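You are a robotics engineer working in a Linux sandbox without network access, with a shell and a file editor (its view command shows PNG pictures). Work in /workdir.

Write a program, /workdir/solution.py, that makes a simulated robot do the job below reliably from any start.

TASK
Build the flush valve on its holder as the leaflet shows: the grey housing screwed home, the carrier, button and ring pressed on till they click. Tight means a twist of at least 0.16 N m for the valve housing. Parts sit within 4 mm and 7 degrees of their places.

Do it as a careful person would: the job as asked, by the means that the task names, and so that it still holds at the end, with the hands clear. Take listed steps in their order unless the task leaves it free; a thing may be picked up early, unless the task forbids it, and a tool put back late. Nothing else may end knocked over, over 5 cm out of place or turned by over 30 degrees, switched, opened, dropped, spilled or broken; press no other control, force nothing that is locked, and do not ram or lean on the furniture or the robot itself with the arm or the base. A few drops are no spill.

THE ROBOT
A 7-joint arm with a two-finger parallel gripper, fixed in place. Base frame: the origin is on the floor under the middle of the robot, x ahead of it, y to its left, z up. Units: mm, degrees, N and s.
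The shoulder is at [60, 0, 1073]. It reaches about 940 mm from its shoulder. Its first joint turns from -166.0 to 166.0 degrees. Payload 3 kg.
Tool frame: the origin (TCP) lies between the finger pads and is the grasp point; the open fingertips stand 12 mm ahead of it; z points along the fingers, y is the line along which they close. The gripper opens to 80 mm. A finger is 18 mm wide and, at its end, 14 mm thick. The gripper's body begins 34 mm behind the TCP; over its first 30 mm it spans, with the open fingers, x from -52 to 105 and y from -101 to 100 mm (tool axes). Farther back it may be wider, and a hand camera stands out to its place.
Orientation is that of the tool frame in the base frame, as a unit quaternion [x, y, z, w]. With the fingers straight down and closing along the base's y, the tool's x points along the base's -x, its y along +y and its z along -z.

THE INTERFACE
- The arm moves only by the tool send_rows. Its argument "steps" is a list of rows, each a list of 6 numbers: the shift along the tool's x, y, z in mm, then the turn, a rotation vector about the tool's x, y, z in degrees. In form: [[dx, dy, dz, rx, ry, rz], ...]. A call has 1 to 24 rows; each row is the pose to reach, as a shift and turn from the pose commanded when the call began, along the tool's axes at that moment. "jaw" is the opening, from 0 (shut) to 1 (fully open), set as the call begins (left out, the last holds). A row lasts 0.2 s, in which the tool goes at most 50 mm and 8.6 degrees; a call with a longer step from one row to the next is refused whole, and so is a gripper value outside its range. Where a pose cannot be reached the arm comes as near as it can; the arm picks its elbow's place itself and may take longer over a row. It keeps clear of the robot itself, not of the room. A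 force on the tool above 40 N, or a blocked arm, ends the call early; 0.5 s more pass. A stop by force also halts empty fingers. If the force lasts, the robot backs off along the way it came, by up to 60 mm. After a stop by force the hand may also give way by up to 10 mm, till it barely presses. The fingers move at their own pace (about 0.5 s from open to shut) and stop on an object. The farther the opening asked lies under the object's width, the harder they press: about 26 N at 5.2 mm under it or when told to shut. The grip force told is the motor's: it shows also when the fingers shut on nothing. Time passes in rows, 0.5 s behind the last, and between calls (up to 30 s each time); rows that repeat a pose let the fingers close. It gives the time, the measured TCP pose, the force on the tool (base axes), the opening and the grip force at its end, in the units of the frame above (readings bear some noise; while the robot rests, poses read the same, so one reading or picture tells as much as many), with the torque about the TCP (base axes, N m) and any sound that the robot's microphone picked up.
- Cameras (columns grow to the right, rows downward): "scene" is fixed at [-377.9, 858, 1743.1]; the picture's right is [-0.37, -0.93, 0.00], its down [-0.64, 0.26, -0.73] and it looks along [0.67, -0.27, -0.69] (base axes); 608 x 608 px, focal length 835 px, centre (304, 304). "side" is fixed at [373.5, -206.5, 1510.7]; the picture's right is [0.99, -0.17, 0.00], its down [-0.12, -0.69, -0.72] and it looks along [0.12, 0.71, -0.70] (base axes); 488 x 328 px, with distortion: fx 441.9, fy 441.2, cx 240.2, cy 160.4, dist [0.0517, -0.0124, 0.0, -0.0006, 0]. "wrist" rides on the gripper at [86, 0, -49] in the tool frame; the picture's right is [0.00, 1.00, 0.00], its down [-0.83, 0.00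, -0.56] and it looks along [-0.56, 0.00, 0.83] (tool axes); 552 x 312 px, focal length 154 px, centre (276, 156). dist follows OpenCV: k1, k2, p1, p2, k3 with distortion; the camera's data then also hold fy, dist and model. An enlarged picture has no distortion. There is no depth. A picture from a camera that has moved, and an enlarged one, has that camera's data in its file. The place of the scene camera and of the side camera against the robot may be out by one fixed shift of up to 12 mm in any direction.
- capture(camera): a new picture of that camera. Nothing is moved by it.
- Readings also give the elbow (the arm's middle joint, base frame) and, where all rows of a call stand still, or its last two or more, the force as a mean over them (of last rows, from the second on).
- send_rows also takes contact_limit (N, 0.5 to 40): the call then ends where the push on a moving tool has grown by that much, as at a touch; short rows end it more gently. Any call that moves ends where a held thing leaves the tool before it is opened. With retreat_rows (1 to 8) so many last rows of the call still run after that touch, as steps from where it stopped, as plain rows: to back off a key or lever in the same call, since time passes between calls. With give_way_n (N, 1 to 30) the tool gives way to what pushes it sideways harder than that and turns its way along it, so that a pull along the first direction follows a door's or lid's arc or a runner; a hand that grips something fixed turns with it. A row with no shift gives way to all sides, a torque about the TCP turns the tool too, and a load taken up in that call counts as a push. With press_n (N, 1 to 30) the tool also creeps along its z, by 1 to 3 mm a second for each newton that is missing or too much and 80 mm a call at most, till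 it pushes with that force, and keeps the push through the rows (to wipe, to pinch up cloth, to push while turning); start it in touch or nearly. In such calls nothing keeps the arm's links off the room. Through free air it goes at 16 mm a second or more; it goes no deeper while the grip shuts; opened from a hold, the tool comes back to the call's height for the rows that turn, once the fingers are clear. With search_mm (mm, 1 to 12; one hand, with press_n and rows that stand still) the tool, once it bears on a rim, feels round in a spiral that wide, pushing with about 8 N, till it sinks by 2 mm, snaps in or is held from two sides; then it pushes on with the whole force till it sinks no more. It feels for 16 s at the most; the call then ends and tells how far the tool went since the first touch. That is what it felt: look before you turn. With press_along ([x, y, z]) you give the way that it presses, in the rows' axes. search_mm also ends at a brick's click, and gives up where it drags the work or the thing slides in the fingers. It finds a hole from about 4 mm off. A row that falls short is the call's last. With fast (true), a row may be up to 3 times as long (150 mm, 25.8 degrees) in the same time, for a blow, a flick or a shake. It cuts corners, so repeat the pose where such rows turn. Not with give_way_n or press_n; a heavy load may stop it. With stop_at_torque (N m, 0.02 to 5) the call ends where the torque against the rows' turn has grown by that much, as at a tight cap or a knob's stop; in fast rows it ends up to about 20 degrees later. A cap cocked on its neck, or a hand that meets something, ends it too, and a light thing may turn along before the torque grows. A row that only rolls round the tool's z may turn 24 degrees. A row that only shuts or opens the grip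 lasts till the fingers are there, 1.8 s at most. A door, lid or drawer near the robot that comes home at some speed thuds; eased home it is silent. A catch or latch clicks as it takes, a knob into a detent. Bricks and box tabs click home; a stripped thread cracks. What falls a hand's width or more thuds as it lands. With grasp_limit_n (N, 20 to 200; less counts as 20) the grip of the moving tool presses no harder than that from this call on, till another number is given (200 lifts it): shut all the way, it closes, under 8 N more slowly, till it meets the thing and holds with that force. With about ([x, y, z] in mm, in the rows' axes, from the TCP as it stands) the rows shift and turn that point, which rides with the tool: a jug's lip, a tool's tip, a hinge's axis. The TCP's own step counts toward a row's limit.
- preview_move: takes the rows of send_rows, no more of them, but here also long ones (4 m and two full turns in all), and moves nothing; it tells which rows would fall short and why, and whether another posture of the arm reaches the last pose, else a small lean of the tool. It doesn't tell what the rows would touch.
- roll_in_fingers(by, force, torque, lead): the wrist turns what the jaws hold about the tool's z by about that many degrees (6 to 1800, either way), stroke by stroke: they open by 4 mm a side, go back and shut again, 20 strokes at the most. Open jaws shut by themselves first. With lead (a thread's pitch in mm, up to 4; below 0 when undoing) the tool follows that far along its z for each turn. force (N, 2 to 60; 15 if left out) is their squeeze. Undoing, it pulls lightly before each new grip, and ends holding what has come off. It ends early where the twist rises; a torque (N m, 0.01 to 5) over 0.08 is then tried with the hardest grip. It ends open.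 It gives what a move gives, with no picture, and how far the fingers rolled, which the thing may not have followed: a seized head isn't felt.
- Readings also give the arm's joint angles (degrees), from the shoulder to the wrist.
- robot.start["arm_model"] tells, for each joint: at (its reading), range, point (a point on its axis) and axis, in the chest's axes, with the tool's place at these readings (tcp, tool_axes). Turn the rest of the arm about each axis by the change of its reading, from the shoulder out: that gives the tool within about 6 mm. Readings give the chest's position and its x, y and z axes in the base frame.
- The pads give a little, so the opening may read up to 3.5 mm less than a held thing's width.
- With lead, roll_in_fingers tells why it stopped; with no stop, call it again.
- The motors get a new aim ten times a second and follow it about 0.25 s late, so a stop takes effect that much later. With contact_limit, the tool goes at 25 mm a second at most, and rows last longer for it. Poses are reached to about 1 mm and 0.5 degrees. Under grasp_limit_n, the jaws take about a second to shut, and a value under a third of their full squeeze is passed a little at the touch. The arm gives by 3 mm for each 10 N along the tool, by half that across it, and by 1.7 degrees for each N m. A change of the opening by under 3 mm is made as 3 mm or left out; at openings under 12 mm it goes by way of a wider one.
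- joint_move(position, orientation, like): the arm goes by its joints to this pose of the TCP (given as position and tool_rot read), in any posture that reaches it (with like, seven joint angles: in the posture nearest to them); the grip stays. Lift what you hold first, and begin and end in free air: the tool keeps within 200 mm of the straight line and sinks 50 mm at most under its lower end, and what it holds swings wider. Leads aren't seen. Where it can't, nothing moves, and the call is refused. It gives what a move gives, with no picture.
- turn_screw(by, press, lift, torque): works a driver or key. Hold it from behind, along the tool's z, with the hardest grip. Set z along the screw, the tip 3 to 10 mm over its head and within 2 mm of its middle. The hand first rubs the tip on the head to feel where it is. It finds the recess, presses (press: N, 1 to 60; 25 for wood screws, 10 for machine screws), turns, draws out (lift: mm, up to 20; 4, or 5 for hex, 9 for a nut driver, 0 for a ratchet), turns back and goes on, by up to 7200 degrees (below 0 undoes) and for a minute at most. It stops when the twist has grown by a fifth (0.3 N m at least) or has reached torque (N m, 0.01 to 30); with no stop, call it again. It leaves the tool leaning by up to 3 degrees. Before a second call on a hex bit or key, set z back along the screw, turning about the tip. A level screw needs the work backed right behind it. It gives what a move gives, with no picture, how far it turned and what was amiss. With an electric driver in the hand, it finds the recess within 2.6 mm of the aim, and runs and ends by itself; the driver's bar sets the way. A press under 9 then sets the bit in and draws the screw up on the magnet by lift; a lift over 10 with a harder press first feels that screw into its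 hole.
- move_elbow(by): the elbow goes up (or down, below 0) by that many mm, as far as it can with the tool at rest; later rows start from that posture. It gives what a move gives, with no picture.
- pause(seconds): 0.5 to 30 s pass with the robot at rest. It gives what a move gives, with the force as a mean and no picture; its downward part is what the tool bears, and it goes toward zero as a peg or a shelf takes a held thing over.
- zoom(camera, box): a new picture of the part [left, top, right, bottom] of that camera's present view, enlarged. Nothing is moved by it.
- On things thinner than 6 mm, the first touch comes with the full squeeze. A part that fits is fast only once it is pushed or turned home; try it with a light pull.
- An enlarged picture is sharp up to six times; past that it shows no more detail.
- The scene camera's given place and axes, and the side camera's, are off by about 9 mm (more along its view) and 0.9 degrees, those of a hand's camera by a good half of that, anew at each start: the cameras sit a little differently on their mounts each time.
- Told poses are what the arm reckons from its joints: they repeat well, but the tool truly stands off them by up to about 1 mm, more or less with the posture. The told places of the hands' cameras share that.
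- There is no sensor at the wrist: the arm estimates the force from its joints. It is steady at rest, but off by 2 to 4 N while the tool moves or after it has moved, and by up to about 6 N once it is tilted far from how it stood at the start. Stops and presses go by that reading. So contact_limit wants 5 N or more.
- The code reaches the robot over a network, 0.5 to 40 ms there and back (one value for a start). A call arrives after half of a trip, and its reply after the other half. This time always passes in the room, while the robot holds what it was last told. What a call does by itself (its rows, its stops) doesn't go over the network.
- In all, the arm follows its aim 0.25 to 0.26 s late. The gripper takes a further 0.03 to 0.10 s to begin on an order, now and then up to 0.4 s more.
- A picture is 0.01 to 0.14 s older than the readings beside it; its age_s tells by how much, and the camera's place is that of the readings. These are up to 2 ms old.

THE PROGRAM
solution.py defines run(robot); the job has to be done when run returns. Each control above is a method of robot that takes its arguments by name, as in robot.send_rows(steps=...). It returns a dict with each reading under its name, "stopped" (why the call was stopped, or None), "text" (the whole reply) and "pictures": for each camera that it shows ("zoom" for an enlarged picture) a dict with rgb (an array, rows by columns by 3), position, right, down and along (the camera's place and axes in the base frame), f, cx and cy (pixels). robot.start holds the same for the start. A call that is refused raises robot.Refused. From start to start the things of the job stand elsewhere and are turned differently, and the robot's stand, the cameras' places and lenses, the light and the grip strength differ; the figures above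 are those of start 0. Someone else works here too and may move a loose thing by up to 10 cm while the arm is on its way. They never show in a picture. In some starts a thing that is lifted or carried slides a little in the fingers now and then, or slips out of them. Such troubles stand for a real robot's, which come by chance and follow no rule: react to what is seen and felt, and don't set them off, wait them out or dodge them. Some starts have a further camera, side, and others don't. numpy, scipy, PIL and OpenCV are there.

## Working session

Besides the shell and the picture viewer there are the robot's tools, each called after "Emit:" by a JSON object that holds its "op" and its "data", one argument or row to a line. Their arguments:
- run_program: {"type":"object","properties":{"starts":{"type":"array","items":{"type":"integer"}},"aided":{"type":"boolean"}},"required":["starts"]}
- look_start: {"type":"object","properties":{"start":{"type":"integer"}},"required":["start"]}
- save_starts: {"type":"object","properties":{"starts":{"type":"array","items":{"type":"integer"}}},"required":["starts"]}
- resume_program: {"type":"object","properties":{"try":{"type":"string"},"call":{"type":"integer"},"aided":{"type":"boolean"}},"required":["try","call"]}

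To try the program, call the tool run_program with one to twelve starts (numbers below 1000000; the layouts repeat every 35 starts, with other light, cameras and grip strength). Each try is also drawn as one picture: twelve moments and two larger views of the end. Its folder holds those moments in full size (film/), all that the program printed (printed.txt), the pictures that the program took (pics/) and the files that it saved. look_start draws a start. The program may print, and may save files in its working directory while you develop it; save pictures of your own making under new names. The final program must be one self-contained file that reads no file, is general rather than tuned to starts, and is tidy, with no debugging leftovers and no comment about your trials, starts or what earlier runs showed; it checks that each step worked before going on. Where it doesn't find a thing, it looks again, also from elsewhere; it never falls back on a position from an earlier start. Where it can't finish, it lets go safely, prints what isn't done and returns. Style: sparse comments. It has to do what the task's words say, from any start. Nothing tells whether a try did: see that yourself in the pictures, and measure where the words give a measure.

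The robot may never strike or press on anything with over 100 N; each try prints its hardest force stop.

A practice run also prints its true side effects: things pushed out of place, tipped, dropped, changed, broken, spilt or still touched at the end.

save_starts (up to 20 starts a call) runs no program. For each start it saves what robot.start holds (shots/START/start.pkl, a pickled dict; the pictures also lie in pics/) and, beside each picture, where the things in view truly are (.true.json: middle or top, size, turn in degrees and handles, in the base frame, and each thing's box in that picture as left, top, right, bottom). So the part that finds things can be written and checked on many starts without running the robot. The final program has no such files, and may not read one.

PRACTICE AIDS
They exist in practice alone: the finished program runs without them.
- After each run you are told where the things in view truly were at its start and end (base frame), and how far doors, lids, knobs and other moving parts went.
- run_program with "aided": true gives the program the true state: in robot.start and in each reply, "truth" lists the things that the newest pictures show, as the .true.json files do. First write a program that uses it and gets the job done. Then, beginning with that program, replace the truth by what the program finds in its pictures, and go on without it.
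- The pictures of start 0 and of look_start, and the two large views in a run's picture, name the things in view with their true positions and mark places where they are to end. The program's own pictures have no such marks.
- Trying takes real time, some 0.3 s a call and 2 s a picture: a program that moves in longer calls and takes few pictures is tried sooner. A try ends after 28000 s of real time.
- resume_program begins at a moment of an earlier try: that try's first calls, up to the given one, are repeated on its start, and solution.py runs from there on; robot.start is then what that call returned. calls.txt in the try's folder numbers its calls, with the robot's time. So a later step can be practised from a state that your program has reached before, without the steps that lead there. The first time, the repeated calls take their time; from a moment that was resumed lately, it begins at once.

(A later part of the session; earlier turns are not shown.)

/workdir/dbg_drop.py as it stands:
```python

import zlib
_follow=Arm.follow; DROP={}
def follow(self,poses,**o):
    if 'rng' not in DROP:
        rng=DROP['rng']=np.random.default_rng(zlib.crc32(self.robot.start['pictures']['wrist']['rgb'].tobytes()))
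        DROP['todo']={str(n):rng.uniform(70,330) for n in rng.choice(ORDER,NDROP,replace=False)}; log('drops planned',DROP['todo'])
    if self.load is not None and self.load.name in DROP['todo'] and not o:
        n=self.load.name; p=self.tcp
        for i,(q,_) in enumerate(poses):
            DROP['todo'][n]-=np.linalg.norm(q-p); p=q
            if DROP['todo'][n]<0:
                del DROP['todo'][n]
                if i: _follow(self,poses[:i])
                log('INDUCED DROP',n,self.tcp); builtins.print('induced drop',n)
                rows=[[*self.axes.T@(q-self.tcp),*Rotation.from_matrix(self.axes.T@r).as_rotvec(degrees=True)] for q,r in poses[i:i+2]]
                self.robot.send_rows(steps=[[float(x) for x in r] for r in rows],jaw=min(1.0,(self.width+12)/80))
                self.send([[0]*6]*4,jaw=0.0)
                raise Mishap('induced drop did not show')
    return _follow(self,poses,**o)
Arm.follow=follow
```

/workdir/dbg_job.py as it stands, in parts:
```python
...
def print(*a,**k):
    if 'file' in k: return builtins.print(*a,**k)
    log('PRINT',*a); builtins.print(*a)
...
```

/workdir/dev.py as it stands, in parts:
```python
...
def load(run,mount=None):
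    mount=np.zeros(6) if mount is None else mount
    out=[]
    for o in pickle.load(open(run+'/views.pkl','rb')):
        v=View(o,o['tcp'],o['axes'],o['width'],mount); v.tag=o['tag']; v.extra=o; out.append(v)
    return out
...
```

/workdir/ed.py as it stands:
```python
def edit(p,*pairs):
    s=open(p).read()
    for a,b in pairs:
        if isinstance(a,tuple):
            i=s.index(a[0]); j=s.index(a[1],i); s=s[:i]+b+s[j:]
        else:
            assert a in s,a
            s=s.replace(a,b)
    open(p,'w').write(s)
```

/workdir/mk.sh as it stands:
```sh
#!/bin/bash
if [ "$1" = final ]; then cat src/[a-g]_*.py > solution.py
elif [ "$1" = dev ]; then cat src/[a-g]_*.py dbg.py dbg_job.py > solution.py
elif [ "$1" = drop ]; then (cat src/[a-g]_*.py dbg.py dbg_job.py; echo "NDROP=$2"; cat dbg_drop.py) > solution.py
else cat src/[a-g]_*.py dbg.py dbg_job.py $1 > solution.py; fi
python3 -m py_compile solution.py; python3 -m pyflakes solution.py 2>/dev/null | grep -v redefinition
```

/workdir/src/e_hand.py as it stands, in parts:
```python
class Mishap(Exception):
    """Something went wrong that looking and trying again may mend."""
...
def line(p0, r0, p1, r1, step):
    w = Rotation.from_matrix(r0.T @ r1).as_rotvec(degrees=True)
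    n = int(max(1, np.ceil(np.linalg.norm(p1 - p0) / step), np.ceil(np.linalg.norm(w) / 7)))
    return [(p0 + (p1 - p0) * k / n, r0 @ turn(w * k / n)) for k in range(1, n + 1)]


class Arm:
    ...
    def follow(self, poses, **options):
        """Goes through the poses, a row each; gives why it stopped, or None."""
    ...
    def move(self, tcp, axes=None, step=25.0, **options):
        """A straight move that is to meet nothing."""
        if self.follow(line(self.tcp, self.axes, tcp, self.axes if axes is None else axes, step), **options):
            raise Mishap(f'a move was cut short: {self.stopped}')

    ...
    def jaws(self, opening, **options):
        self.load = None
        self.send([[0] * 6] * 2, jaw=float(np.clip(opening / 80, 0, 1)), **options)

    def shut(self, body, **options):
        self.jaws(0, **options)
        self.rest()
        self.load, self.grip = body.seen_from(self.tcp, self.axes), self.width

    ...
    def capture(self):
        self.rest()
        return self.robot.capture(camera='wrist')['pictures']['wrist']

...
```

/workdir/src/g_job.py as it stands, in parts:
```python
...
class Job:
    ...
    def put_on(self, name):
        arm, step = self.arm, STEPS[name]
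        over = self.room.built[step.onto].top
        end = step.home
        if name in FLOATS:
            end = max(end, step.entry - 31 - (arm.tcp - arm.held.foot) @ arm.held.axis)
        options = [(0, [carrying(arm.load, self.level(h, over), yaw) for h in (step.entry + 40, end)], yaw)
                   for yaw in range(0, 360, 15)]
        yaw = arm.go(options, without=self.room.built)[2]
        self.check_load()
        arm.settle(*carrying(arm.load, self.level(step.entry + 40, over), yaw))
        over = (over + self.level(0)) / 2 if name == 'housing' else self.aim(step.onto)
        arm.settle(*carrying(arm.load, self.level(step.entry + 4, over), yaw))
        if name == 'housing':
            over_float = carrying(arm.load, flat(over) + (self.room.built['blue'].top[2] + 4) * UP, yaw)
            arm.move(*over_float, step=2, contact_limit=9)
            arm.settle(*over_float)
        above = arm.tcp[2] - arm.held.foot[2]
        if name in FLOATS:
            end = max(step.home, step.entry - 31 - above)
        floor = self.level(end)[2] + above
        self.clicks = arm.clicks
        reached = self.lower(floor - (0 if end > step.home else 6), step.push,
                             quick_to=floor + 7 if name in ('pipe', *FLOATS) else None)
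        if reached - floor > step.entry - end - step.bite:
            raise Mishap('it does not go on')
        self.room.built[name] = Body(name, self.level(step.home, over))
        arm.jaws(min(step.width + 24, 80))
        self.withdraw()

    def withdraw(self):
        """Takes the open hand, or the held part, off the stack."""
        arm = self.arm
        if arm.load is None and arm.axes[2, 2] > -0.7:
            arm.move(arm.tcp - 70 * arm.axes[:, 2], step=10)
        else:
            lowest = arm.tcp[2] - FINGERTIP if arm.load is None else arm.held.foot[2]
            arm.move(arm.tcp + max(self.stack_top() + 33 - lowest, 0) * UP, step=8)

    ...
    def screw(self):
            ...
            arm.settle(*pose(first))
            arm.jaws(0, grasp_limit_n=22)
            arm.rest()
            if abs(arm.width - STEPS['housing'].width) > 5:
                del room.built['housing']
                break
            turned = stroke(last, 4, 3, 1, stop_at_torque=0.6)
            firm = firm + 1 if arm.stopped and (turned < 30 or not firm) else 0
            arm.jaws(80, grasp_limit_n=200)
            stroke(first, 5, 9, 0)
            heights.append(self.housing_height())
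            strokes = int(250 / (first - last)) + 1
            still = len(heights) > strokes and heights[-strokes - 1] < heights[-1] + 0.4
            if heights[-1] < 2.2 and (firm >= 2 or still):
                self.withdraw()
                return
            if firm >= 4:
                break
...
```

Emit:
{"op": "run_program", "data": {
  "starts": [20,21,22,23,24,25]
}}

```text
start 20: the program ran to its end; ended at 926 s after 791 calls; force stops 0; side effects: none; picture: runs/033_start20/film.png
truly, at the start (base frame, mm): valve seal middle [410.0, 301.0, 744.0], turned -48.0 degrees; overflow pipe middle [553.0, 509.0, 815.0], turned 138.0 degrees; large float middle [235.0, 436.0, 760.0], turned -103.0 degrees; small float middle [357.0, 473.0, 753.0], turned 65.0 degrees; valve housing middle [545.0, 232.0, 769.0], turned -40.0 degrees; button carrier middle [306.0, 596.0, 757.0], turned -111.0 degrees; half flush button middle [638.0, 401.0, 749.0], turned 11.0 degrees; full flush ring middle [627.0, 294.0, 746.0], turned 170.0 degrees
truly, at the end (base frame, mm): valve seal middle [474.0, 403.0, 786.0], turned -64.0 degrees; overflow pipe middle [474.0, 403.0, 865.0], turned 137.0 degrees; large float middle [474.0, 403.0, 814.0], turned -64.0 degrees; small float middle [474.0, 403.0, 883.0], turned 65.0 degrees; valve housing middle [474.0, 403.0, 820.0], turned -141.0 degrees; button carrier middle [474.0, 403.0, 941.0], turned -133.0 degrees; half flush button middle [474.0, 403.0, 956.0], turned 7.0 degrees; full flush ring middle [474.0, 403.0, 954.0], turned 158.0 degrees
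small float: it is not where it was
The flush valve is built.

start 21: the program ran to its end; ended at 928 s after 773 calls; force stops 2, the hardest at 59 N; side effects: none; picture: runs/033_start21/film.png
truly, at the start (base frame, mm): valve seal middle [340.0, 537.0, 744.0], turned 118.0 degrees; overflow pipe middle [313.0, 618.0, 815.0], turned -119.0 degrees; large float middle [186.0, 613.0, 760.0], turned -100.0 degrees; small float middle [508.0, 349.0, 753.0], turned 121.0 degrees; valve housing middle [445.0, 646.0, 769.0], turned -156.0 degrees; button carrier middle [570.0, 556.0, 757.0], turned 147.0 degrees; half flush button middle [433.0, 289.0, 749.0], turned 148.0 degrees; full flush ring middle [673.0, 392.0, 746.0], turned -150.0 degrees
truly, at the end (base frame, mm): valve seal middle [474.0, 474.0, 786.0], turned 117.0 degrees; overflow pipe middle [474.0, 473.0, 865.0], turned -135.0 degrees; large float middle [475.0, 473.0, 814.0], turned -139.0 degrees; small float middle [474.0, 474.0, 883.0], turned 82.0 degrees; valve housing middle [474.0, 474.0, 820.0], turned -162.0 degrees; button carrier middle [474.0, 473.0, 941.0], turned 150.0 degrees; half flush button middle [474.0, 473.0, 956.0], turned 126.0 degrees; full flush ring middle [474.0, 473.0, 954.0], turned -123.0 degrees
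carrier: the carrier slipped out of the fingers
housing: a move was cut short: stopped in row 5: the force on the tool passed its limit at 44 N (the readings are from after the stop); the commanded pose is now the measured one
The flush valve is built.

start 22: the program ran to its end; ended at 991 s after 817 calls; force stops 0; side effects: none; picture: runs/033_start22/film.png
truly, at the start (base frame, mm): valve seal middle [241.0, 777.0, 744.0], turned -160.0 degrees; overflow pipe middle [227.0, 634.0, 815.0], turned 68.0 degrees; large float middle [279.0, 539.0, 760.0], turned -161.0 degrees; small float middle [472.0, 403.0, 753.0], turned 59.0 degrees; valve housing middle [615.0, 276.0, 769.0], turned 1.0 degrees; button carrier middle [315.0, 679.0, 757.0], turned -142.0 degrees; half flush button middle [698.0, 539.0, 749.0], turned -153.0 degrees; full flush ring middle [698.0, 375.0, 746.0], turned -112.0 degrees
truly, at the end (base frame, mm): valve seal middle [510.0, 509.0, 786.0], turned -147.0 degrees; overflow pipe middle [509.0, 509.0, 865.0], turned 36.0 degrees; large float middle [508.0, 510.0, 814.0], turned -176.0 degrees; small float middle [509.0, 509.0, 883.0], turned 48.0 degrees; valve housing middle [509.0, 509.0, 820.0], turned -164.0 degrees; button carrier middle [509.0, 509.0, 941.0], turned -166.0 degrees; half flush button middle [509.0, 509.0, 956.0], turned -174.0 degrees; full flush ring middle [509.0, 509.0, 954.0], turned -68.0 degrees
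small float: it is not where it was
The flush valve is built.

start 23: the program ran to its end; ended at 886 s after 751 calls; force stops 0; side effects: none; picture: runs/033_start23/film.png
truly, at the start (base frame, mm): valve seal middle [349.0, 381.0, 744.0], turned 122.0 degrees; overflow pipe middle [371.0, 168.0, 815.0], turned -134.0 degrees; large float middle [485.0, 494.0, 760.0], turned 123.0 degrees; small float middle [638.0, 167.0, 753.0], turned 71.0 degrees; valve housing middle [507.0, 94.0, 769.0], turned 32.0 degrees; button carrier middle [479.0, 347.0, 757.0], turned 113.0 degrees; half flush button middle [789.0, 199.0, 749.0], turned -7.0 degrees; full flush ring middle [621.0, 60.0, 746.0], turned -8.0 degrees
truly, at the end (base frame, mm): valve seal middle [509.0, 226.0, 786.0], turned 84.0 degrees; overflow pipe middle [509.0, 227.0, 865.0], turned -164.0 degrees; large float middle [509.0, 227.0, 814.0], turned 78.0 degrees; small float middle [509.0, 226.0, 883.0], turned 109.0 degrees; valve housing middle [509.0, 226.0, 820.0], turned 174.0 degrees; button carrier middle [509.0, 227.0, 941.0], turned 103.0 degrees; half flush button middle [509.0, 227.0, 956.0], turned -37.0 degrees; full flush ring middle [509.0, 227.0, 954.0], turned -14.0 degrees
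The flush valve is built.

start 24: the program ran to its end; ended at 1135 s after 949 calls; force stops 0; side effects: none; picture: runs/033_start24/film.png
truly, at the start (base frame, mm): valve seal middle [402.0, 321.0, 744.0], turned 59.0 degrees; overflow pipe middle [461.0, 661.0, 815.0], turned 143.0 degrees; large float middle [307.0, 417.0, 760.0], turned -89.0 degrees; small float middle [555.0, 498.0, 753.0], turned 5.0 degrees; valve housing middle [645.0, 280.0, 769.0], turned -177.0 degrees; button carrier middle [213.0, 538.0, 757.0], turned 84.0 degrees; half flush button middle [583.0, 407.0, 749.0], turned 160.0 degrees; full flush ring middle [479.0, 253.0, 746.0], turned 80.0 degrees
truly, at the end (base frame, mm): valve seal middle [474.0, 404.0, 786.0], turned 31.0 degrees; overflow pipe middle [473.0, 403.0, 865.0], turned 74.0 degrees; large float middle [474.0, 403.0, 814.0], turned -130.0 degrees; small float middle [474.0, 403.0, 883.0], turned -41.0 degrees; valve housing middle [474.0, 403.0, 820.0], turned -149.0 degrees; button carrier middle [473.0, 403.0, 941.0], turned 39.0 degrees; half flush button middle [473.0, 403.0, 956.0], turned 120.0 degrees; full flush ring middle [473.0, 403.0, 954.0], turned 78.0 degrees
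small float: the small float slipped out of the fingers
overflow pipe: the overflow pipe slipped out of the fingers
The flush valve is built.

start 25: the program ran to its end; ended at 1069 s after 898 calls; force stops 0; side effects: none; picture: runs/033_start25/film.png
truly, at the start (base frame, mm): valve seal middle [219.0, 797.0, 744.0], turned -48.0 degrees; overflow pipe middle [302.0, 738.0, 815.0], turned 48.0 degrees; large float middle [174.0, 693.0, 760.0], turned 160.0 degrees; small float middle [254.0, 528.0, 753.0], turned -75.0 degrees; valve housing middle [556.0, 453.0, 769.0], turned 133.0 degrees; button carrier middle [409.0, 702.0, 757.0], turned -66.0 degrees; half flush button middle [494.0, 348.0, 749.0], turned 57.0 degrees; full flush ring middle [524.0, 634.0, 746.0], turned 101.0 degrees
truly, at the end (base frame, mm): valve seal middle [403.0, 545.0, 786.0], turned -130.0 degrees; overflow pipe middle [403.0, 545.0, 865.0], turned 20.0 degrees; large float middle [403.0, 545.0, 814.0], turned 121.0 degrees; small float middle [403.0, 545.0, 883.0], turned -95.0 degrees; valve housing middle [403.0, 544.0, 820.0], turned 79.0 degrees; button carrier middle [403.0, 545.0, 941.0], turned -82.0 degrees; half flush button middle [403.0, 545.0, 956.0], turned 49.0 degrees; full flush ring middle [403.0, 545.0, 954.0], turned 92.0 degrees
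ring: it is not where it was
The flush valve is built.
```

```bash
cd /workdir && cat runs/033_start21/printed.txt | cut -c1-300; grep -n -i -E "stop|force" runs/033_start21/calls.txt | head; sed -n 1,3p runs/033_start21/calls.txt; ls runs/033_start21 runs/033_start21/film; ls runs/033_start21/pics | wc -l
```

```text
carrier: the carrier slipped out of the fingers
housing: a move was cut short: stopped in row 5: the force on the tool passed its limit at 44 N (the readings are from after the stop); the commanded pose is now the measured one
The flush valve is built.
1 0.8 s send_rows
2 3.5 s send_rows
3 4.6 s pause
runs/033_start21:
calls.txt
film
film.png
pics
printed.txt
solution.py

runs/033_start21/film:
00_0s.png
01_37s.png
02_75s.png
03_112s.png
04_164s.png
05_227s.png
06_315s.png
07_433s.png
08_593s.png
09_694s.png
10_810s.png
11_928s.png
220
```

View /workdir/runs/033_start21/film.png

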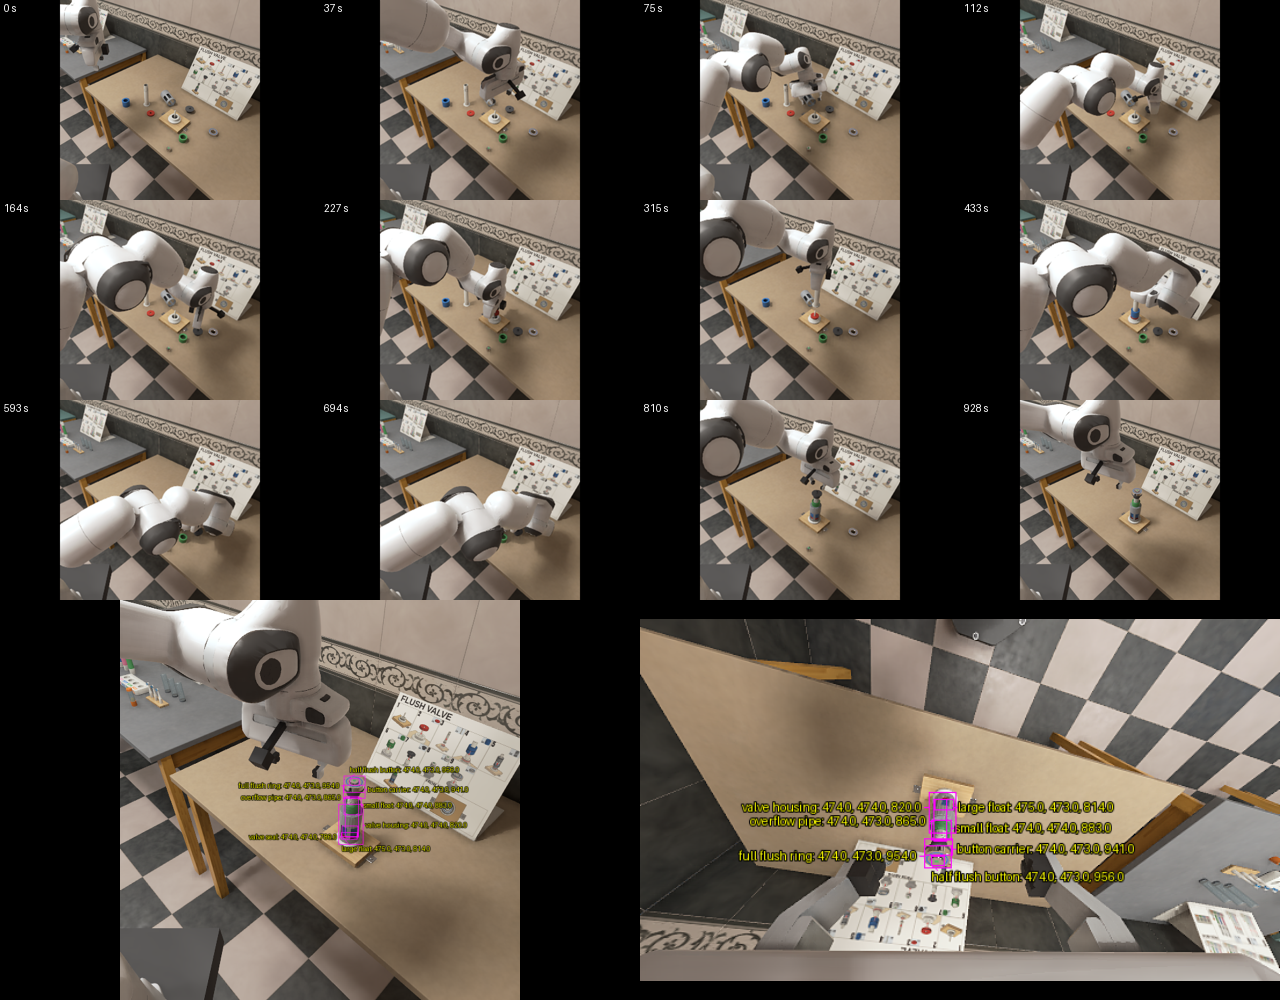

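```bash
cd /workdir && ./mk.sh dev && awk '$2>375 && $2<560' runs/033_start21/calls.txt | awk '{printf "%s:%s:%s ", $1,$2,substr($4,1,2)}'; cp runs/033_start21/film/07_433s.png v/a.png
```

```text
(no output)
```

Emit:
{"op": "run_program", "data": {
  "starts": [21],
  "aided": true
}}

```text
start 21: the program ran to its end; ended at 911 s after 761 calls; force stops 0; side effects: none; picture: runs/034_start21/film.png
truly, at the start (base frame, mm): valve seal middle [340.0, 537.0, 744.0], turned 118.0 degrees; overflow pipe middle [313.0, 618.0, 815.0], turned -119.0 degrees; large float middle [186.0, 613.0, 760.0], turned -100.0 degrees; small float middle [508.0, 349.0, 753.0], turned 121.0 degrees; valve housing middle [445.0, 646.0, 769.0], turned -156.0 degrees; button carrier middle [570.0, 556.0, 757.0], turned 147.0 degrees; half flush button middle [433.0, 289.0, 749.0], turned 148.0 degrees; full flush ring middle [673.0, 392.0, 746.0], turned -150.0 degrees
truly, at the end (base frame, mm): valve seal middle [474.0, 474.0, 786.0], turned 116.0 degrees; overflow pipe middle [474.0, 474.0, 865.0], turned -144.0 degrees; large float middle [475.0, 474.0, 814.0], turned -143.0 degrees; small float middle [474.0, 474.0, 883.0], turned 85.0 degrees; valve housing middle [474.0, 474.0, 820.0], turned -117.0 degrees; button carrier middle [474.0, 474.0, 941.0], turned 130.0 degrees; half flush button middle [474.0, 474.0, 956.0], turned 128.0 degrees; full flush ring middle [474.0, 474.0, 954.0], turned -153.0 degrees
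The flush valve is built.
```

View /workdir/runs/033_start21/film/07_433s.png

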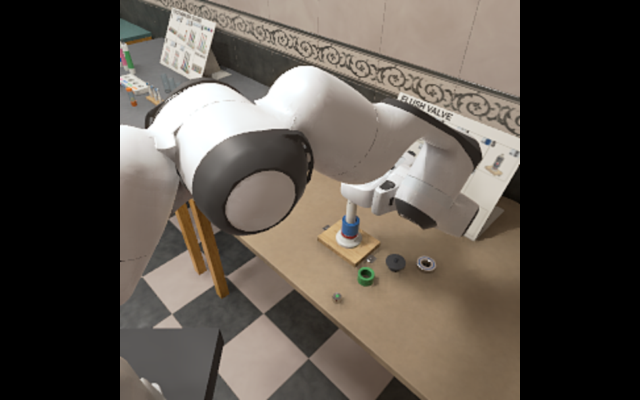

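```bash
cd /workdir && awk '$2>370 && $2<600' runs/033_start21/calls.txt | awk '{printf "%s:%s:%s ", $1,$2,substr($4,1,2)}'; echo; python3 - <<'E'
import json,glob
for f in sorted(glob.glob('/workdir/runs/033_start21/pics/*.json')):
    n=int(f.split('/')[-1][:3])
    if 325<n<500:
        d=json.load(open(f)); print(f.split('/')[-1],[round(x) for x in d['position']],[round(x,2) for x in d['along']])
E
grep -E "housing|lower" runs/034_start21/log.txt | cut -c1-200 | sed -n 6,22p
```

```text
324:371.0:se 325:372.0:pa 326:372.1:zo 327:372.9:se 328:373.6:se 329:373.7:zo 330:374.6:se 331:375.4:se 332:376.1:se 333:376.9:se 334:377.9:pa 335:383.3:se 336:386.0:se 337:387.2:se 338:388.3:se 339:389.5:se 340:390.6:se 341:391.8:se 342:392.9:se 343:395.5:se 344:396.5:pa 345:396.6:zo 346:398.5:se 347:399.4:se 348:401.6:se 349:402.9:se 350:404.0:pa 351:404.0:ca 352:405.1:pa 353:405.1:zo 354:405.9:se 355:409.6:se 356:410.7:pa 357:410.7:zo 358:411.5:se 359:412.2:se 360:413.0:se 361:413.8:se 362:415.0:se 363:416.0:pa 364:417.6:se 365:418.6:pa 366:418.7:zo 367:422.4:se 368:425.3:se 369:426.7:se 370:427.6:se 371:428.6:pa 372:428.7:zo 373:429.6:se 374:430.3:se 375:431.1:se 376:431.8:se 377:432.8:se 378:433.5:se 379:434.3:se 380:435.0:se 381:440.4:se 382:445.7:se 383:447.5:se 384:448.2:se 385:449.0:se 386:449.7:se 387:450.5:se 388:451.5:pa 389:452.7:se 390:453.8:se 391:454.9:se 392:456.1:se 393:457.2:se 394:458.4:se 395:459.6:se 396:460.7:se 397:461.9:se 398:463.0:se 399:464.1:se 400:465.3:se 401:466.4:se 402:467.6:se 403:468.7:se 404:469.9:se 405:471.0:se 406:472.2:se 407:473.3:se 408:474.5:se 409:475.6:se 410:476.8:se 411:477.9:se 412:479.1:se 413:480.2:se 414:481.4:se 415:482.5:se 416:483.7:se 417:484.8:se 418:486.0:se 419:487.1:se 420:488.3:se 421:489.4:se 422:490.6:se 423:491.7:se 424:492.9:se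 425:494.0:se 426:495.2:se 427:496.3:se 428:497.5:se 429:498.6:se 430:499.8:se 431:500.9:se 432:502.1:se 433:503.2:se 434:504.4:se 435:505.8:se 436:506.8:pa 437:508.8:se 438:510.3:se 439:511.1:se 440:512.2:se 441:513.0:se 442:516.2:se 443:517.3:pa 444:517.3:zo 445:518.1:se 446:520.1:se 447:521.1:pa 448:525.3:se 449:527.3:se 450:530.8:se 451:531.9:pa 452:531.9:zo 453:532.8:se 454:533.5:se 455:534.3:se 456:536.0:se 457:537.0:pa 458:541.2:se 459:542.4:se 460:545.9:se 461:546.9:pa 462:547.0:zo 463:547.8:se 464:548.6:se 465:549.3:se 466:550.1:se 467:552.0:se 468:553.1:pa 469:557.2:se 470:559.2:se 471:562.5:se 472:563.6:pa 473:563.6:zo 474:564.5:se 475:565.2:se 476:567.0:se 477:568.0:pa 478:572.2:se 479:573.3:se 480:576.9:se 481:577.9:pa 482:578.0:zo 483:578.8:se 484:579.6:se 485:580.3:se 486:581.1:se 487:583.0:se 488:584.1:pa 489:588.2:se 490:589.8:se 491:593.3:se 492:594.4:pa 493:594.4:zo 494:595.3:se 495:596.0:se 496:597.8:se 497:598.8:pa 
337_zoom.json [393, 496, 1029] [0.54, -0.15, -0.83]
344_wrist.json [101, 608, 877] [0.56, 0.03, -0.83]
346_zoom.json [101, 608, 876] [0.56, 0.03, -0.83]
350_zoom.json [100, 607, 831] [0.56, 0.04, -0.82]
359_zoom.json [100, 607, 871] [0.56, 0.04, -0.83]
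365_zoom.json [399, 516, 1071] [0.49, -0.28, -0.83]
368_zoom.json [398, 516, 1069] [0.5, -0.28, -0.82]
385_zoom.json [398, 517, 1032] [0.5, -0.29, -0.82]
391_wrist.json [399, 746, 883] [0.24, -0.51, -0.83]
393_zoom.json [399, 746, 883] [0.24, -0.51, -0.83]
398_zoom.json [400, 749, 818] [0.23, -0.51, -0.83]
407_zoom.json [401, 749, 858] [0.22, -0.52, -0.83]
413_zoom.json [510, 439, 1142] [-0.6, 0.57, -0.56]
489_zoom.json [518, 448, 933] [-0.71, 0.41, -0.57]
497_zoom.json [523, 445, 932] [-0.72, 0.41, -0.56]
[263s 215r #232] lower 793.9:1 791.9:1 790.4:2 790.0:3 790.0:6 790.0:11 789.9:12 789.6:15 789.6:17 789.5:20 789.5:23 789.5:25 789.5:30 789.5:31 789.6:15 drift [0.4 1.1] F [-3.34 -1.5  15.14]
[318s 258r #281] lower 795.0:-0 794.0:-0 792.6:-1 790.5:0 790.4:2 790.3:6 790.5:8 790.5:11 790.4:13 790.4:16 790.3:18 790.3:20 790.4:11 drift [-0.3  0.5] F [-2.29 -1.5  11.25]
[368s 294r #323] lower 872.6:0 871.1:-0 869.8:1 867.8:0 drift [0.7 0.5] F [ 0.33 -0.74  0.03]
[382s 302r #335] sight housing [445.22 645.36 768.63] moved [ 0.48 -0.07  0.  ] 0.9
[388s 305r #339] sight housing [444.92 645.65 768.63] moved [-0.31  0.29  0.  ] 0.93
[395s 311r #348] check_load housing [-76.06   0.65   0.19] [57.3  -0.54 -0.23] 0.97 w 57.7
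[395s 311r #348] grasp housing direct True w 57.7 ff 43.9 tilt 0 [ 72.5  61.5 -18.9  63.8  19.7  57.5 118.9]
[407s 324r #355] check_load housing [-75.18   0.54  -1.23] [57.29 -0.44  0.68] 0.95 w 57.7
[482s 417r #416] lower 836.5:0 835.1:-1 833.4:-2 831.7:-2 830.5:-2 829.3:-2 827.3:-2 826.3:-1 824.1:-2 822.7:-2 821.1:-2 819.5:-2 818.4:-2 817.0:-1 815.2:-2 813.9:-2 812.4:-2 811.1:-3 809.5:-1 807.7:-
[491s 422r #423] housing_height 4.5 0.95
[507s 433r #434] housing_height 4.29 0.95
[524s 445r #444] housing_height 3.9 0.98
[539s 455r #453] housing_height 3.36 0.93
[555s 466r #464] housing_height 3.06 0.97
[571s 475r #475] housing_height 2.59 0.89
[588s 485r #486] housing_height 2.45 0.9
[604s 495r #497] housing_height 2.04 0.98
```

```bash
cd /workdir && cat > solution.py <<'E'
import cv2, numpy as np
def run(robot):
    print(robot.start['text'][:900])
    ims=[]
    for cam in ('scene','side','wrist'):
        try: ims.append(robot.capture(camera=cam)['pictures'][cam]['rgb'])
        except Exception as e: print(cam,e)
    h=608
    cv2.imwrite('probe.png',np.hstack([cv2.resize(i,(int(i.shape[1]*h/i.shape[0]),h)) for i in ims[:2]])[...,::-1])
E
grep -E "check_load housing|explore" runs/034_start21/log.txt | cut -c1-300
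```

```text
[90s 56r #83] explore mount [-0.28  4.53 -5.02 -0.14 -0.29 -0.06] base [473.75 473.3  757.63] {'blue': [187.0, 613.0], 'green': [508.0, 348.0], 'seal': [340.0, 536.0], 'housing': [445.0, 645.0], 'pipe': [313.0, 618.0], 'carrier': [570.0, 555.0], 'ring': [672.0, 391.0], 'button': [432.0, 289.0]}
[395s 311r #348] check_load housing [-76.06   0.65   0.19] [57.3  -0.54 -0.23] 0.97 w 57.7
[407s 324r #355] check_load housing [-75.18   0.54  -1.23] [57.29 -0.44  0.68] 0.95 w 57.7
```

Emit:
{"op": "resume_program", "data": {
  "try": "033_start21",
  "call": 435
}}

```text
start 21: the program ran to its end; ended at 506 s after 3 calls; force stops 2, the hardest at 59 N; side effects: fv cage is still touched; picture: runs/035_start21/film.png
truly, at the start (base frame, mm): valve seal middle [340.0, 537.0, 744.0], turned 118.0 degrees; overflow pipe middle [313.0, 618.0, 815.0], turned -119.0 degrees; large float middle [186.0, 613.0, 760.0], turned -100.0 degrees; small float middle [508.0, 349.0, 753.0], turned 121.0 degrees; valve housing middle [445.0, 646.0, 769.0], turned -156.0 degrees; button carrier middle [570.0, 556.0, 757.0], turned 147.0 degrees; half flush button middle [433.0, 289.0, 749.0], turned 148.0 degrees; full flush ring middle [673.0, 392.0, 746.0], turned -150.0 degrees
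truly, at the end (base frame, mm): valve seal middle [474.0, 474.0, 786.0], turned 116.0 degrees; overflow pipe middle [473.0, 473.0, 865.0], turned -127.0 degrees; large float middle [474.0, 473.0, 814.0], turned -134.0 degrees; small float middle [508.0, 349.0, 753.0], turned 121.0 degrees; valve housing middle [473.0, 473.0, 824.0], turned -135.0 degrees; button carrier middle [590.0, 389.0, 757.0], turned 126.0 degrees; half flush button middle [433.0, 289.0, 749.0], turned 148.0 degrees; flush valve leaflet middle [758.0, 697.0, 873.0], turned -47.0 degrees
t: 505.8
position: [473.7, 464.9, 849.6]
tool_rot: [-0.256, -0.658, -0.247, 0.663]
force: [-0.3, 0.8, -1.6]
wrist_torque: [0.36, 0.29, -0.02]
width: 68.9
finger_force: 0.4
joint angles: [28.3, 56.8, 0.1, 86.0, 73.9, 101.9, 36.4]
elbow: [333.0, 146.9, 1177.0]
joints allow a turn about the tool's z of: [80.0, -250.0]
chest position: [0.3, -0.1, 1073.0]
chest axes: [[1.0, -0.0002, -0.0001], [0.0002, 1.0, 0.0002], [0.0001, -0.0002, 1.0]]
stops so far: 2, the hardest at 59 N
stopped in row 5: the force on the tool passed its limit at 44 N (the readings are from after the stop); the commanded pose is now the measured one
```

Emit:
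{"op": "resume_program", "data": {
  "try": "033_start21",
  "call": 434
}}

```text
start 21: the program ran to its end; ended at 505 s after 3 calls; force stops 1, the hardest at 59 N; side effects: fv cage is still touched; picture: runs/036_start21/film.png
truly, at the start (base frame, mm): valve seal middle [340.0, 537.0, 744.0], turned 118.0 degrees; overflow pipe middle [313.0, 618.0, 815.0], turned -119.0 degrees; large float middle [186.0, 613.0, 760.0], turned -100.0 degrees; small float middle [508.0, 349.0, 753.0], turned 121.0 degrees; valve housing middle [445.0, 646.0, 769.0], turned -156.0 degrees; button carrier middle [570.0, 556.0, 757.0], turned 147.0 degrees; half flush button middle [433.0, 289.0, 749.0], turned 148.0 degrees; full flush ring middle [673.0, 392.0, 746.0], turned -150.0 degrees
truly, at the end (base frame, mm): valve seal middle [474.0, 474.0, 786.0], turned 116.0 degrees; overflow pipe middle [474.0, 473.0, 865.0], turned -127.0 degrees; large float middle [474.0, 473.0, 814.0], turned -134.0 degrees; small float middle [508.0, 349.0, 753.0], turned 121.0 degrees; valve housing middle [474.0, 474.0, 824.0], turned -132.0 degrees; button carrier middle [590.0, 389.0, 757.0], turned 126.0 degrees; half flush button middle [433.0, 289.0, 749.0], turned 148.0 degrees; flush valve leaflet middle [758.0, 697.0, 873.0], turned -47.0 degrees
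t: 504.4
position: [469.8, 469.3, 849.7]
tool_rot: [-0.266, -0.655, -0.257, 0.659]
force: [3.2, 3.1, 1.8]
mean force: [-5.05, -5.86, 2.12]
wrist_torque: [0.35, 0.11, 0.32]
width: 69.4
finger_force: 0.5
joint angles: [29.1, 55.6, -0.3, 88.3, 75.8, 100.5, 35.6]
elbow: [329.0, 149.1, 1184.1]
joints allow a turn about the tool's z of: [80.0, -250.0]
chest position: [0.6, 0.6, 1073.0]
chest axes: [[1.0, 0.0, -0.0004], [0.0, 1.0, -0.0005], [0.0004, 0.0005, 1.0]]
stops so far: 1, the hardest at 59 N
stopped in row 1: the force on the tool passed its limit at 59 N (the readings are from after the stop); the commanded pose is now the measured one
```

Emit:
{"op": "resume_program", "data": {
  "try": "033_start21",
  "call": 433
}}

```text
start 21: the program ran to its end; ended at 503 s after 3 calls; force stops 0; side effects: fv cage is still touched; picture: runs/037_start21/film.png
truly, at the start (base frame, mm): valve seal middle [340.0, 537.0, 744.0], turned 118.0 degrees; overflow pipe middle [313.0, 618.0, 815.0], turned -119.0 degrees; large float middle [186.0, 613.0, 760.0], turned -100.0 degrees; small float middle [508.0, 349.0, 753.0], turned 121.0 degrees; valve housing middle [445.0, 646.0, 769.0], turned -156.0 degrees; button carrier middle [570.0, 556.0, 757.0], turned 147.0 degrees; half flush button middle [433.0, 289.0, 749.0], turned 148.0 degrees; full flush ring middle [673.0, 392.0, 746.0], turned -150.0 degrees
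truly, at the end (base frame, mm): valve seal middle [474.0, 474.0, 786.0], turned 116.0 degrees; overflow pipe middle [474.0, 473.0, 865.0], turned -127.0 degrees; large float middle [474.0, 473.0, 814.0], turned -134.0 degrees; small float middle [508.0, 349.0, 753.0], turned 121.0 degrees; valve housing middle [474.0, 474.0, 824.0], turned -135.0 degrees; button carrier middle [590.0, 389.0, 757.0], turned 126.0 degrees; half flush button middle [433.0, 289.0, 749.0], turned 148.0 degrees; flush valve leaflet middle [758.0, 697.0, 873.0], turned -47.0 degrees
t: 503.2
position: [474.3, 472.8, 849.6]
tool_rot: [-0.27, -0.653, -0.261, 0.658]
force: [3.0, 0.2, 3.6]
mean force: [2.98, 0.14, 3.67]
wrist_torque: [0.03, 0.1, 0.04]
width: 57.7
finger_force: 43.3
joint angles: [29.2, 56.2, -0.2, 87.3, 76.5, 100.2, 36.1]
elbow: [330.0, 150.1, 1180.1]
joints allow a turn about the tool's z of: [80.0, -250.0]
chest position: [0.2, 0.0, 1073.0]
chest axes: [[1.0, 0.0, 0.0], [0.0, 1.0, 0.0001], [0.0, -0.0001, 1.0]]
```

View /workdir/runs/035_start21/probe.png

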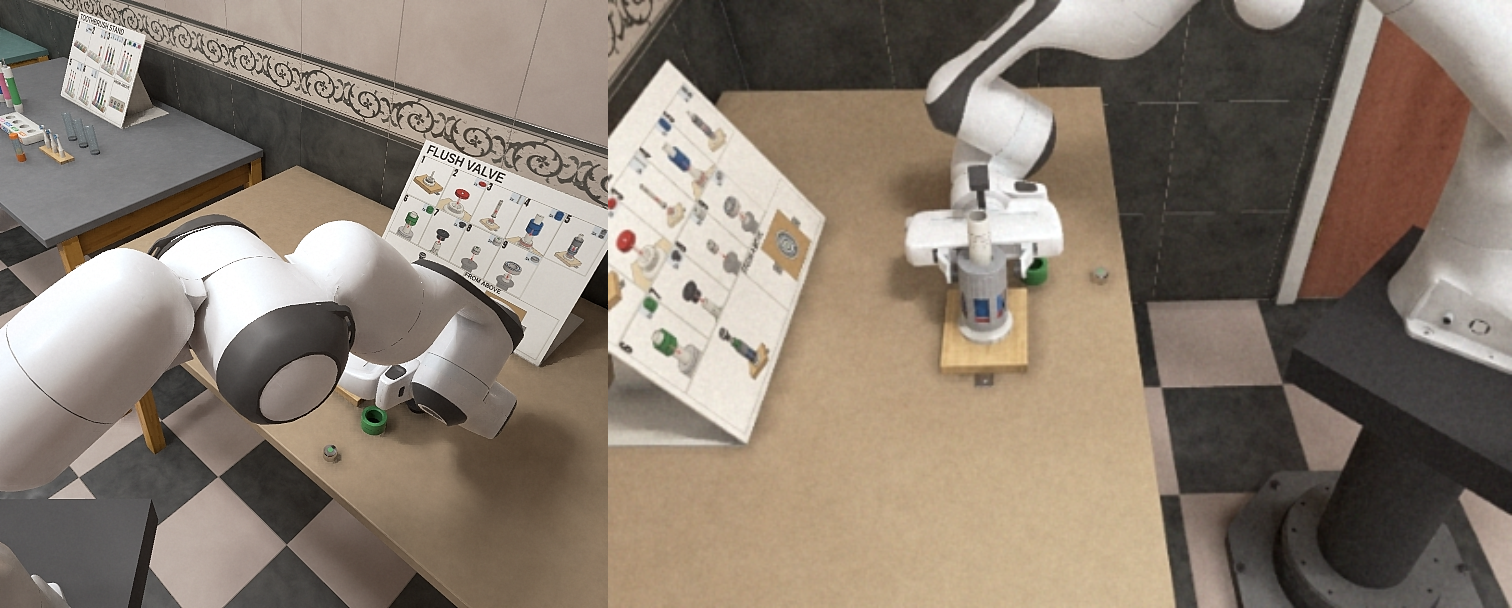

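```bash
cd /workdir && cat > solution.py <<'E'
import cv2, numpy as np
def run(robot):
    def show(tag,r): print(tag,r['position'],r['force'],r['width'],r['finger_force'],(r['stopped'] or '')[:70])
    z=[[0]*6]*2
    show('light',robot.send_rows(steps=z,jaw=0,grasp_limit_n=22))
    show('rest',robot.pause(seconds=0.5))
    for w in (61,64,67,72,80):
        r=robot.send_rows(steps=z,jaw=w/80); show(w,r)
        if np.linalg.norm(r['force'])>15 or r['stopped']: break
    cv2.imwrite('probe.png',cv2.resize(robot.capture(camera='wrist')['pictures']['wrist']['rgb'],None,fx=2,fy=2)[...,::-1])
E
```

```text
(no output)
```

Emit:
{"op": "resume_program", "data": {
  "try": "033_start21",
  "call": 433
}}

```text
start 21: the program ran to its end; ended at 513 s after 8 calls; force stops 0; side effects: fv cage is still touched; picture: runs/038_start21/film.png
truly, at the start (base frame, mm): valve seal middle [340.0, 537.0, 744.0], turned 118.0 degrees; overflow pipe middle [313.0, 618.0, 815.0], turned -119.0 degrees; large float middle [186.0, 613.0, 760.0], turned -100.0 degrees; small float middle [508.0, 349.0, 753.0], turned 121.0 degrees; valve housing middle [445.0, 646.0, 769.0], turned -156.0 degrees; button carrier middle [570.0, 556.0, 757.0], turned 147.0 degrees; half flush button middle [433.0, 289.0, 749.0], turned 148.0 degrees; full flush ring middle [673.0, 392.0, 746.0], turned -150.0 degrees
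truly, at the end (base frame, mm): valve seal middle [474.0, 474.0, 786.0], turned 116.0 degrees; overflow pipe middle [474.0, 473.0, 865.0], turned -127.0 degrees; large float middle [474.0, 473.0, 814.0], turned -134.0 degrees; small float middle [508.0, 349.0, 753.0], turned 121.0 degrees; valve housing middle [474.0, 474.0, 824.0], turned -132.0 degrees; half flush button middle [433.0, 289.0, 749.0], turned 148.0 degrees; flush valve leaflet middle [758.0, 697.0, 873.0], turned -47.0 degrees
light [474.3, 472.8, 849.6] [2.8, 0.2, 3.9] 57.7 22.1 
rest [474.3, 472.8, 849.6] [2.9, 0.2, 3.8] 57.7 21.9 
61 [472.8, 472.7, 849.5] [-2.7, -0.9, 0.2] 60.2 0.1 
64 [471.8, 472.1, 849.6] [-5.9, -4.1, 0.5] 63.3 0.0 
67 [470.3, 470.9, 849.5] [-3.9, -2.0, -1.2] 66.6 0.3 
72 [468.8, 469.5, 849.7] [-5.5, -4.2, 0.0] 71.1 0.0 
80 [466.2, 466.9, 849.7] [-9.1, -7.4, -0.3] 78.4 0.0
```

View /workdir/runs/038_start21/probe.png

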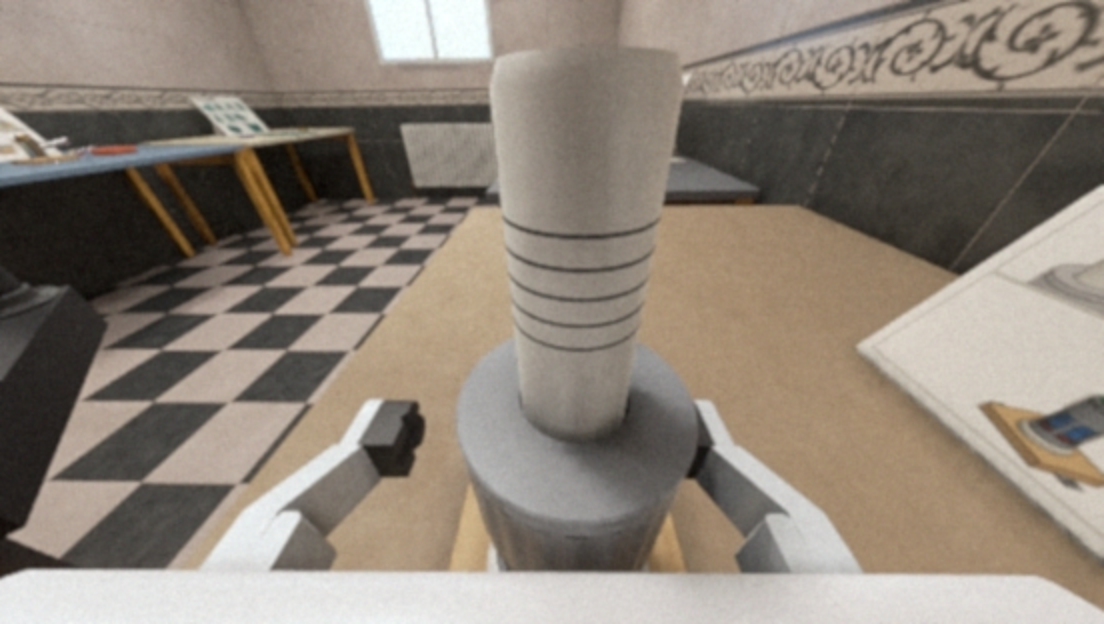

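```bash
cd /workdir && cat > solution.py <<'E'
import cv2, numpy as np
def run(robot):
    def show(tag,r): print(tag,r['position'],r['force'],r['width'],(r['stopped'] or '')[:60]); return r
    z=[[0]*6]*2
    show(66,robot.send_rows(steps=z,jaw=66/80))
    show(80,robot.send_rows(steps=z,jaw=1))
    for k in range(6):
        r=show('back',robot.send_rows(steps=[[0,0,-3*i,0,0,0] for i in range(1,11)],contact_limit=15))
        if not r['stopped']: break
    cv2.imwrite('probe.png',cv2.resize(robot.capture(camera='wrist')['pictures']['wrist']['rgb'],None,fx=2,fy=2)[...,::-1])
E
```

```text
(no output)
```

Emit:
{"op": "resume_program", "data": {
  "try": "033_start21",
  "call": 433
}}

```text
start 21: the program ran to its end; ended at 514 s after 7 calls; force stops 0; side effects: none; picture: runs/039_start21/film.png
truly, at the start (base frame, mm): valve seal middle [340.0, 537.0, 744.0], turned 118.0 degrees; overflow pipe middle [313.0, 618.0, 815.0], turned -119.0 degrees; large float middle [186.0, 613.0, 760.0], turned -100.0 degrees; small float middle [508.0, 349.0, 753.0], turned 121.0 degrees; valve housing middle [445.0, 646.0, 769.0], turned -156.0 degrees; button carrier middle [570.0, 556.0, 757.0], turned 147.0 degrees; half flush button middle [433.0, 289.0, 749.0], turned 148.0 degrees; full flush ring middle [673.0, 392.0, 746.0], turned -150.0 degrees
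truly, at the end (base frame, mm): valve seal middle [474.0, 474.0, 786.0], turned 116.0 degrees; overflow pipe middle [474.0, 473.0, 865.0], turned -127.0 degrees; large float middle [474.0, 473.0, 814.0], turned -134.0 degrees; small float middle [508.0, 349.0, 753.0], turned 121.0 degrees; valve housing middle [474.0, 474.0, 824.0], turned -150.0 degrees; half flush button middle [433.0, 289.0, 749.0], turned 148.0 degrees; flush valve leaflet middle [758.0, 697.0, 873.0], turned -47.0 degrees
66 [471.1, 471.6, 849.5] [-8.1, -5.4, 1.8] 64.4 
80 [466.9, 467.3, 849.8] [-13.1, -15.4, 3.2] 77.6 
back [466.7, 465.7, 849.7] [-6.3, -2.9, 1.7] 79.0 stopped in row 5: the force on the tool changed by as much a
back [466.9, 465.0, 849.6] [-6.4, -0.1, -1.1] 79.5 stopped in row 5: the force on the tool changed by as much a
back [467.1, 464.8, 849.5] [-7.7, 0.8, -1.2] 79.5 stopped in row 5: the force on the tool changed by as much a
back [490.9, 444.9, 848.7] [-1.2, 2.3, -1.5] 80.1
```

```bash
cd /workdir && python3 - <<'E'
from ed import edit
edit('src/e_hand.py',
('''    def shut(self, body''','''    def release(self, opening):
        """Opens by a little first, so that a pad caught on a fixed part does not jerk the arm."""
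        self.jaws(self.width + 8, grasp_limit_n=200)
        self.jaws(opening)

    def shut(self, body'''))
edit('src/g_job.py',
("        arm.jaws(min(step.width + 24, 80))\n","        arm.release(min(step.width + 24, 80))\n"),
("            arm.jaws(80, grasp_limit_n=200)\n            stroke","            arm.release(80)\n            stroke"),
("        arm.jaws(80, grasp_limit_n=200)\n        raise","        arm.release(80)\n        raise"),
("""            arm.move(arm.tcp - 70 * arm.axes[:, 2], step=10)
""","""            away = arm.tcp - 70 * arm.axes[:, 2], arm.axes
            if all(arm.follow(line(arm.tcp, arm.axes, *away, 4), contact_limit=15) for _ in range(8)):
                raise Mishap('a finger is caught on the stack')
"""))
E
grep -n "grasp_limit_n" src/*.py; ./mk.sh dev
```

```text
src/e_hand.py:82:        self.jaws(self.width + 8, grasp_limit_n=200)
src/g_job.py:477:            arm.jaws(0, grasp_limit_n=22)
```

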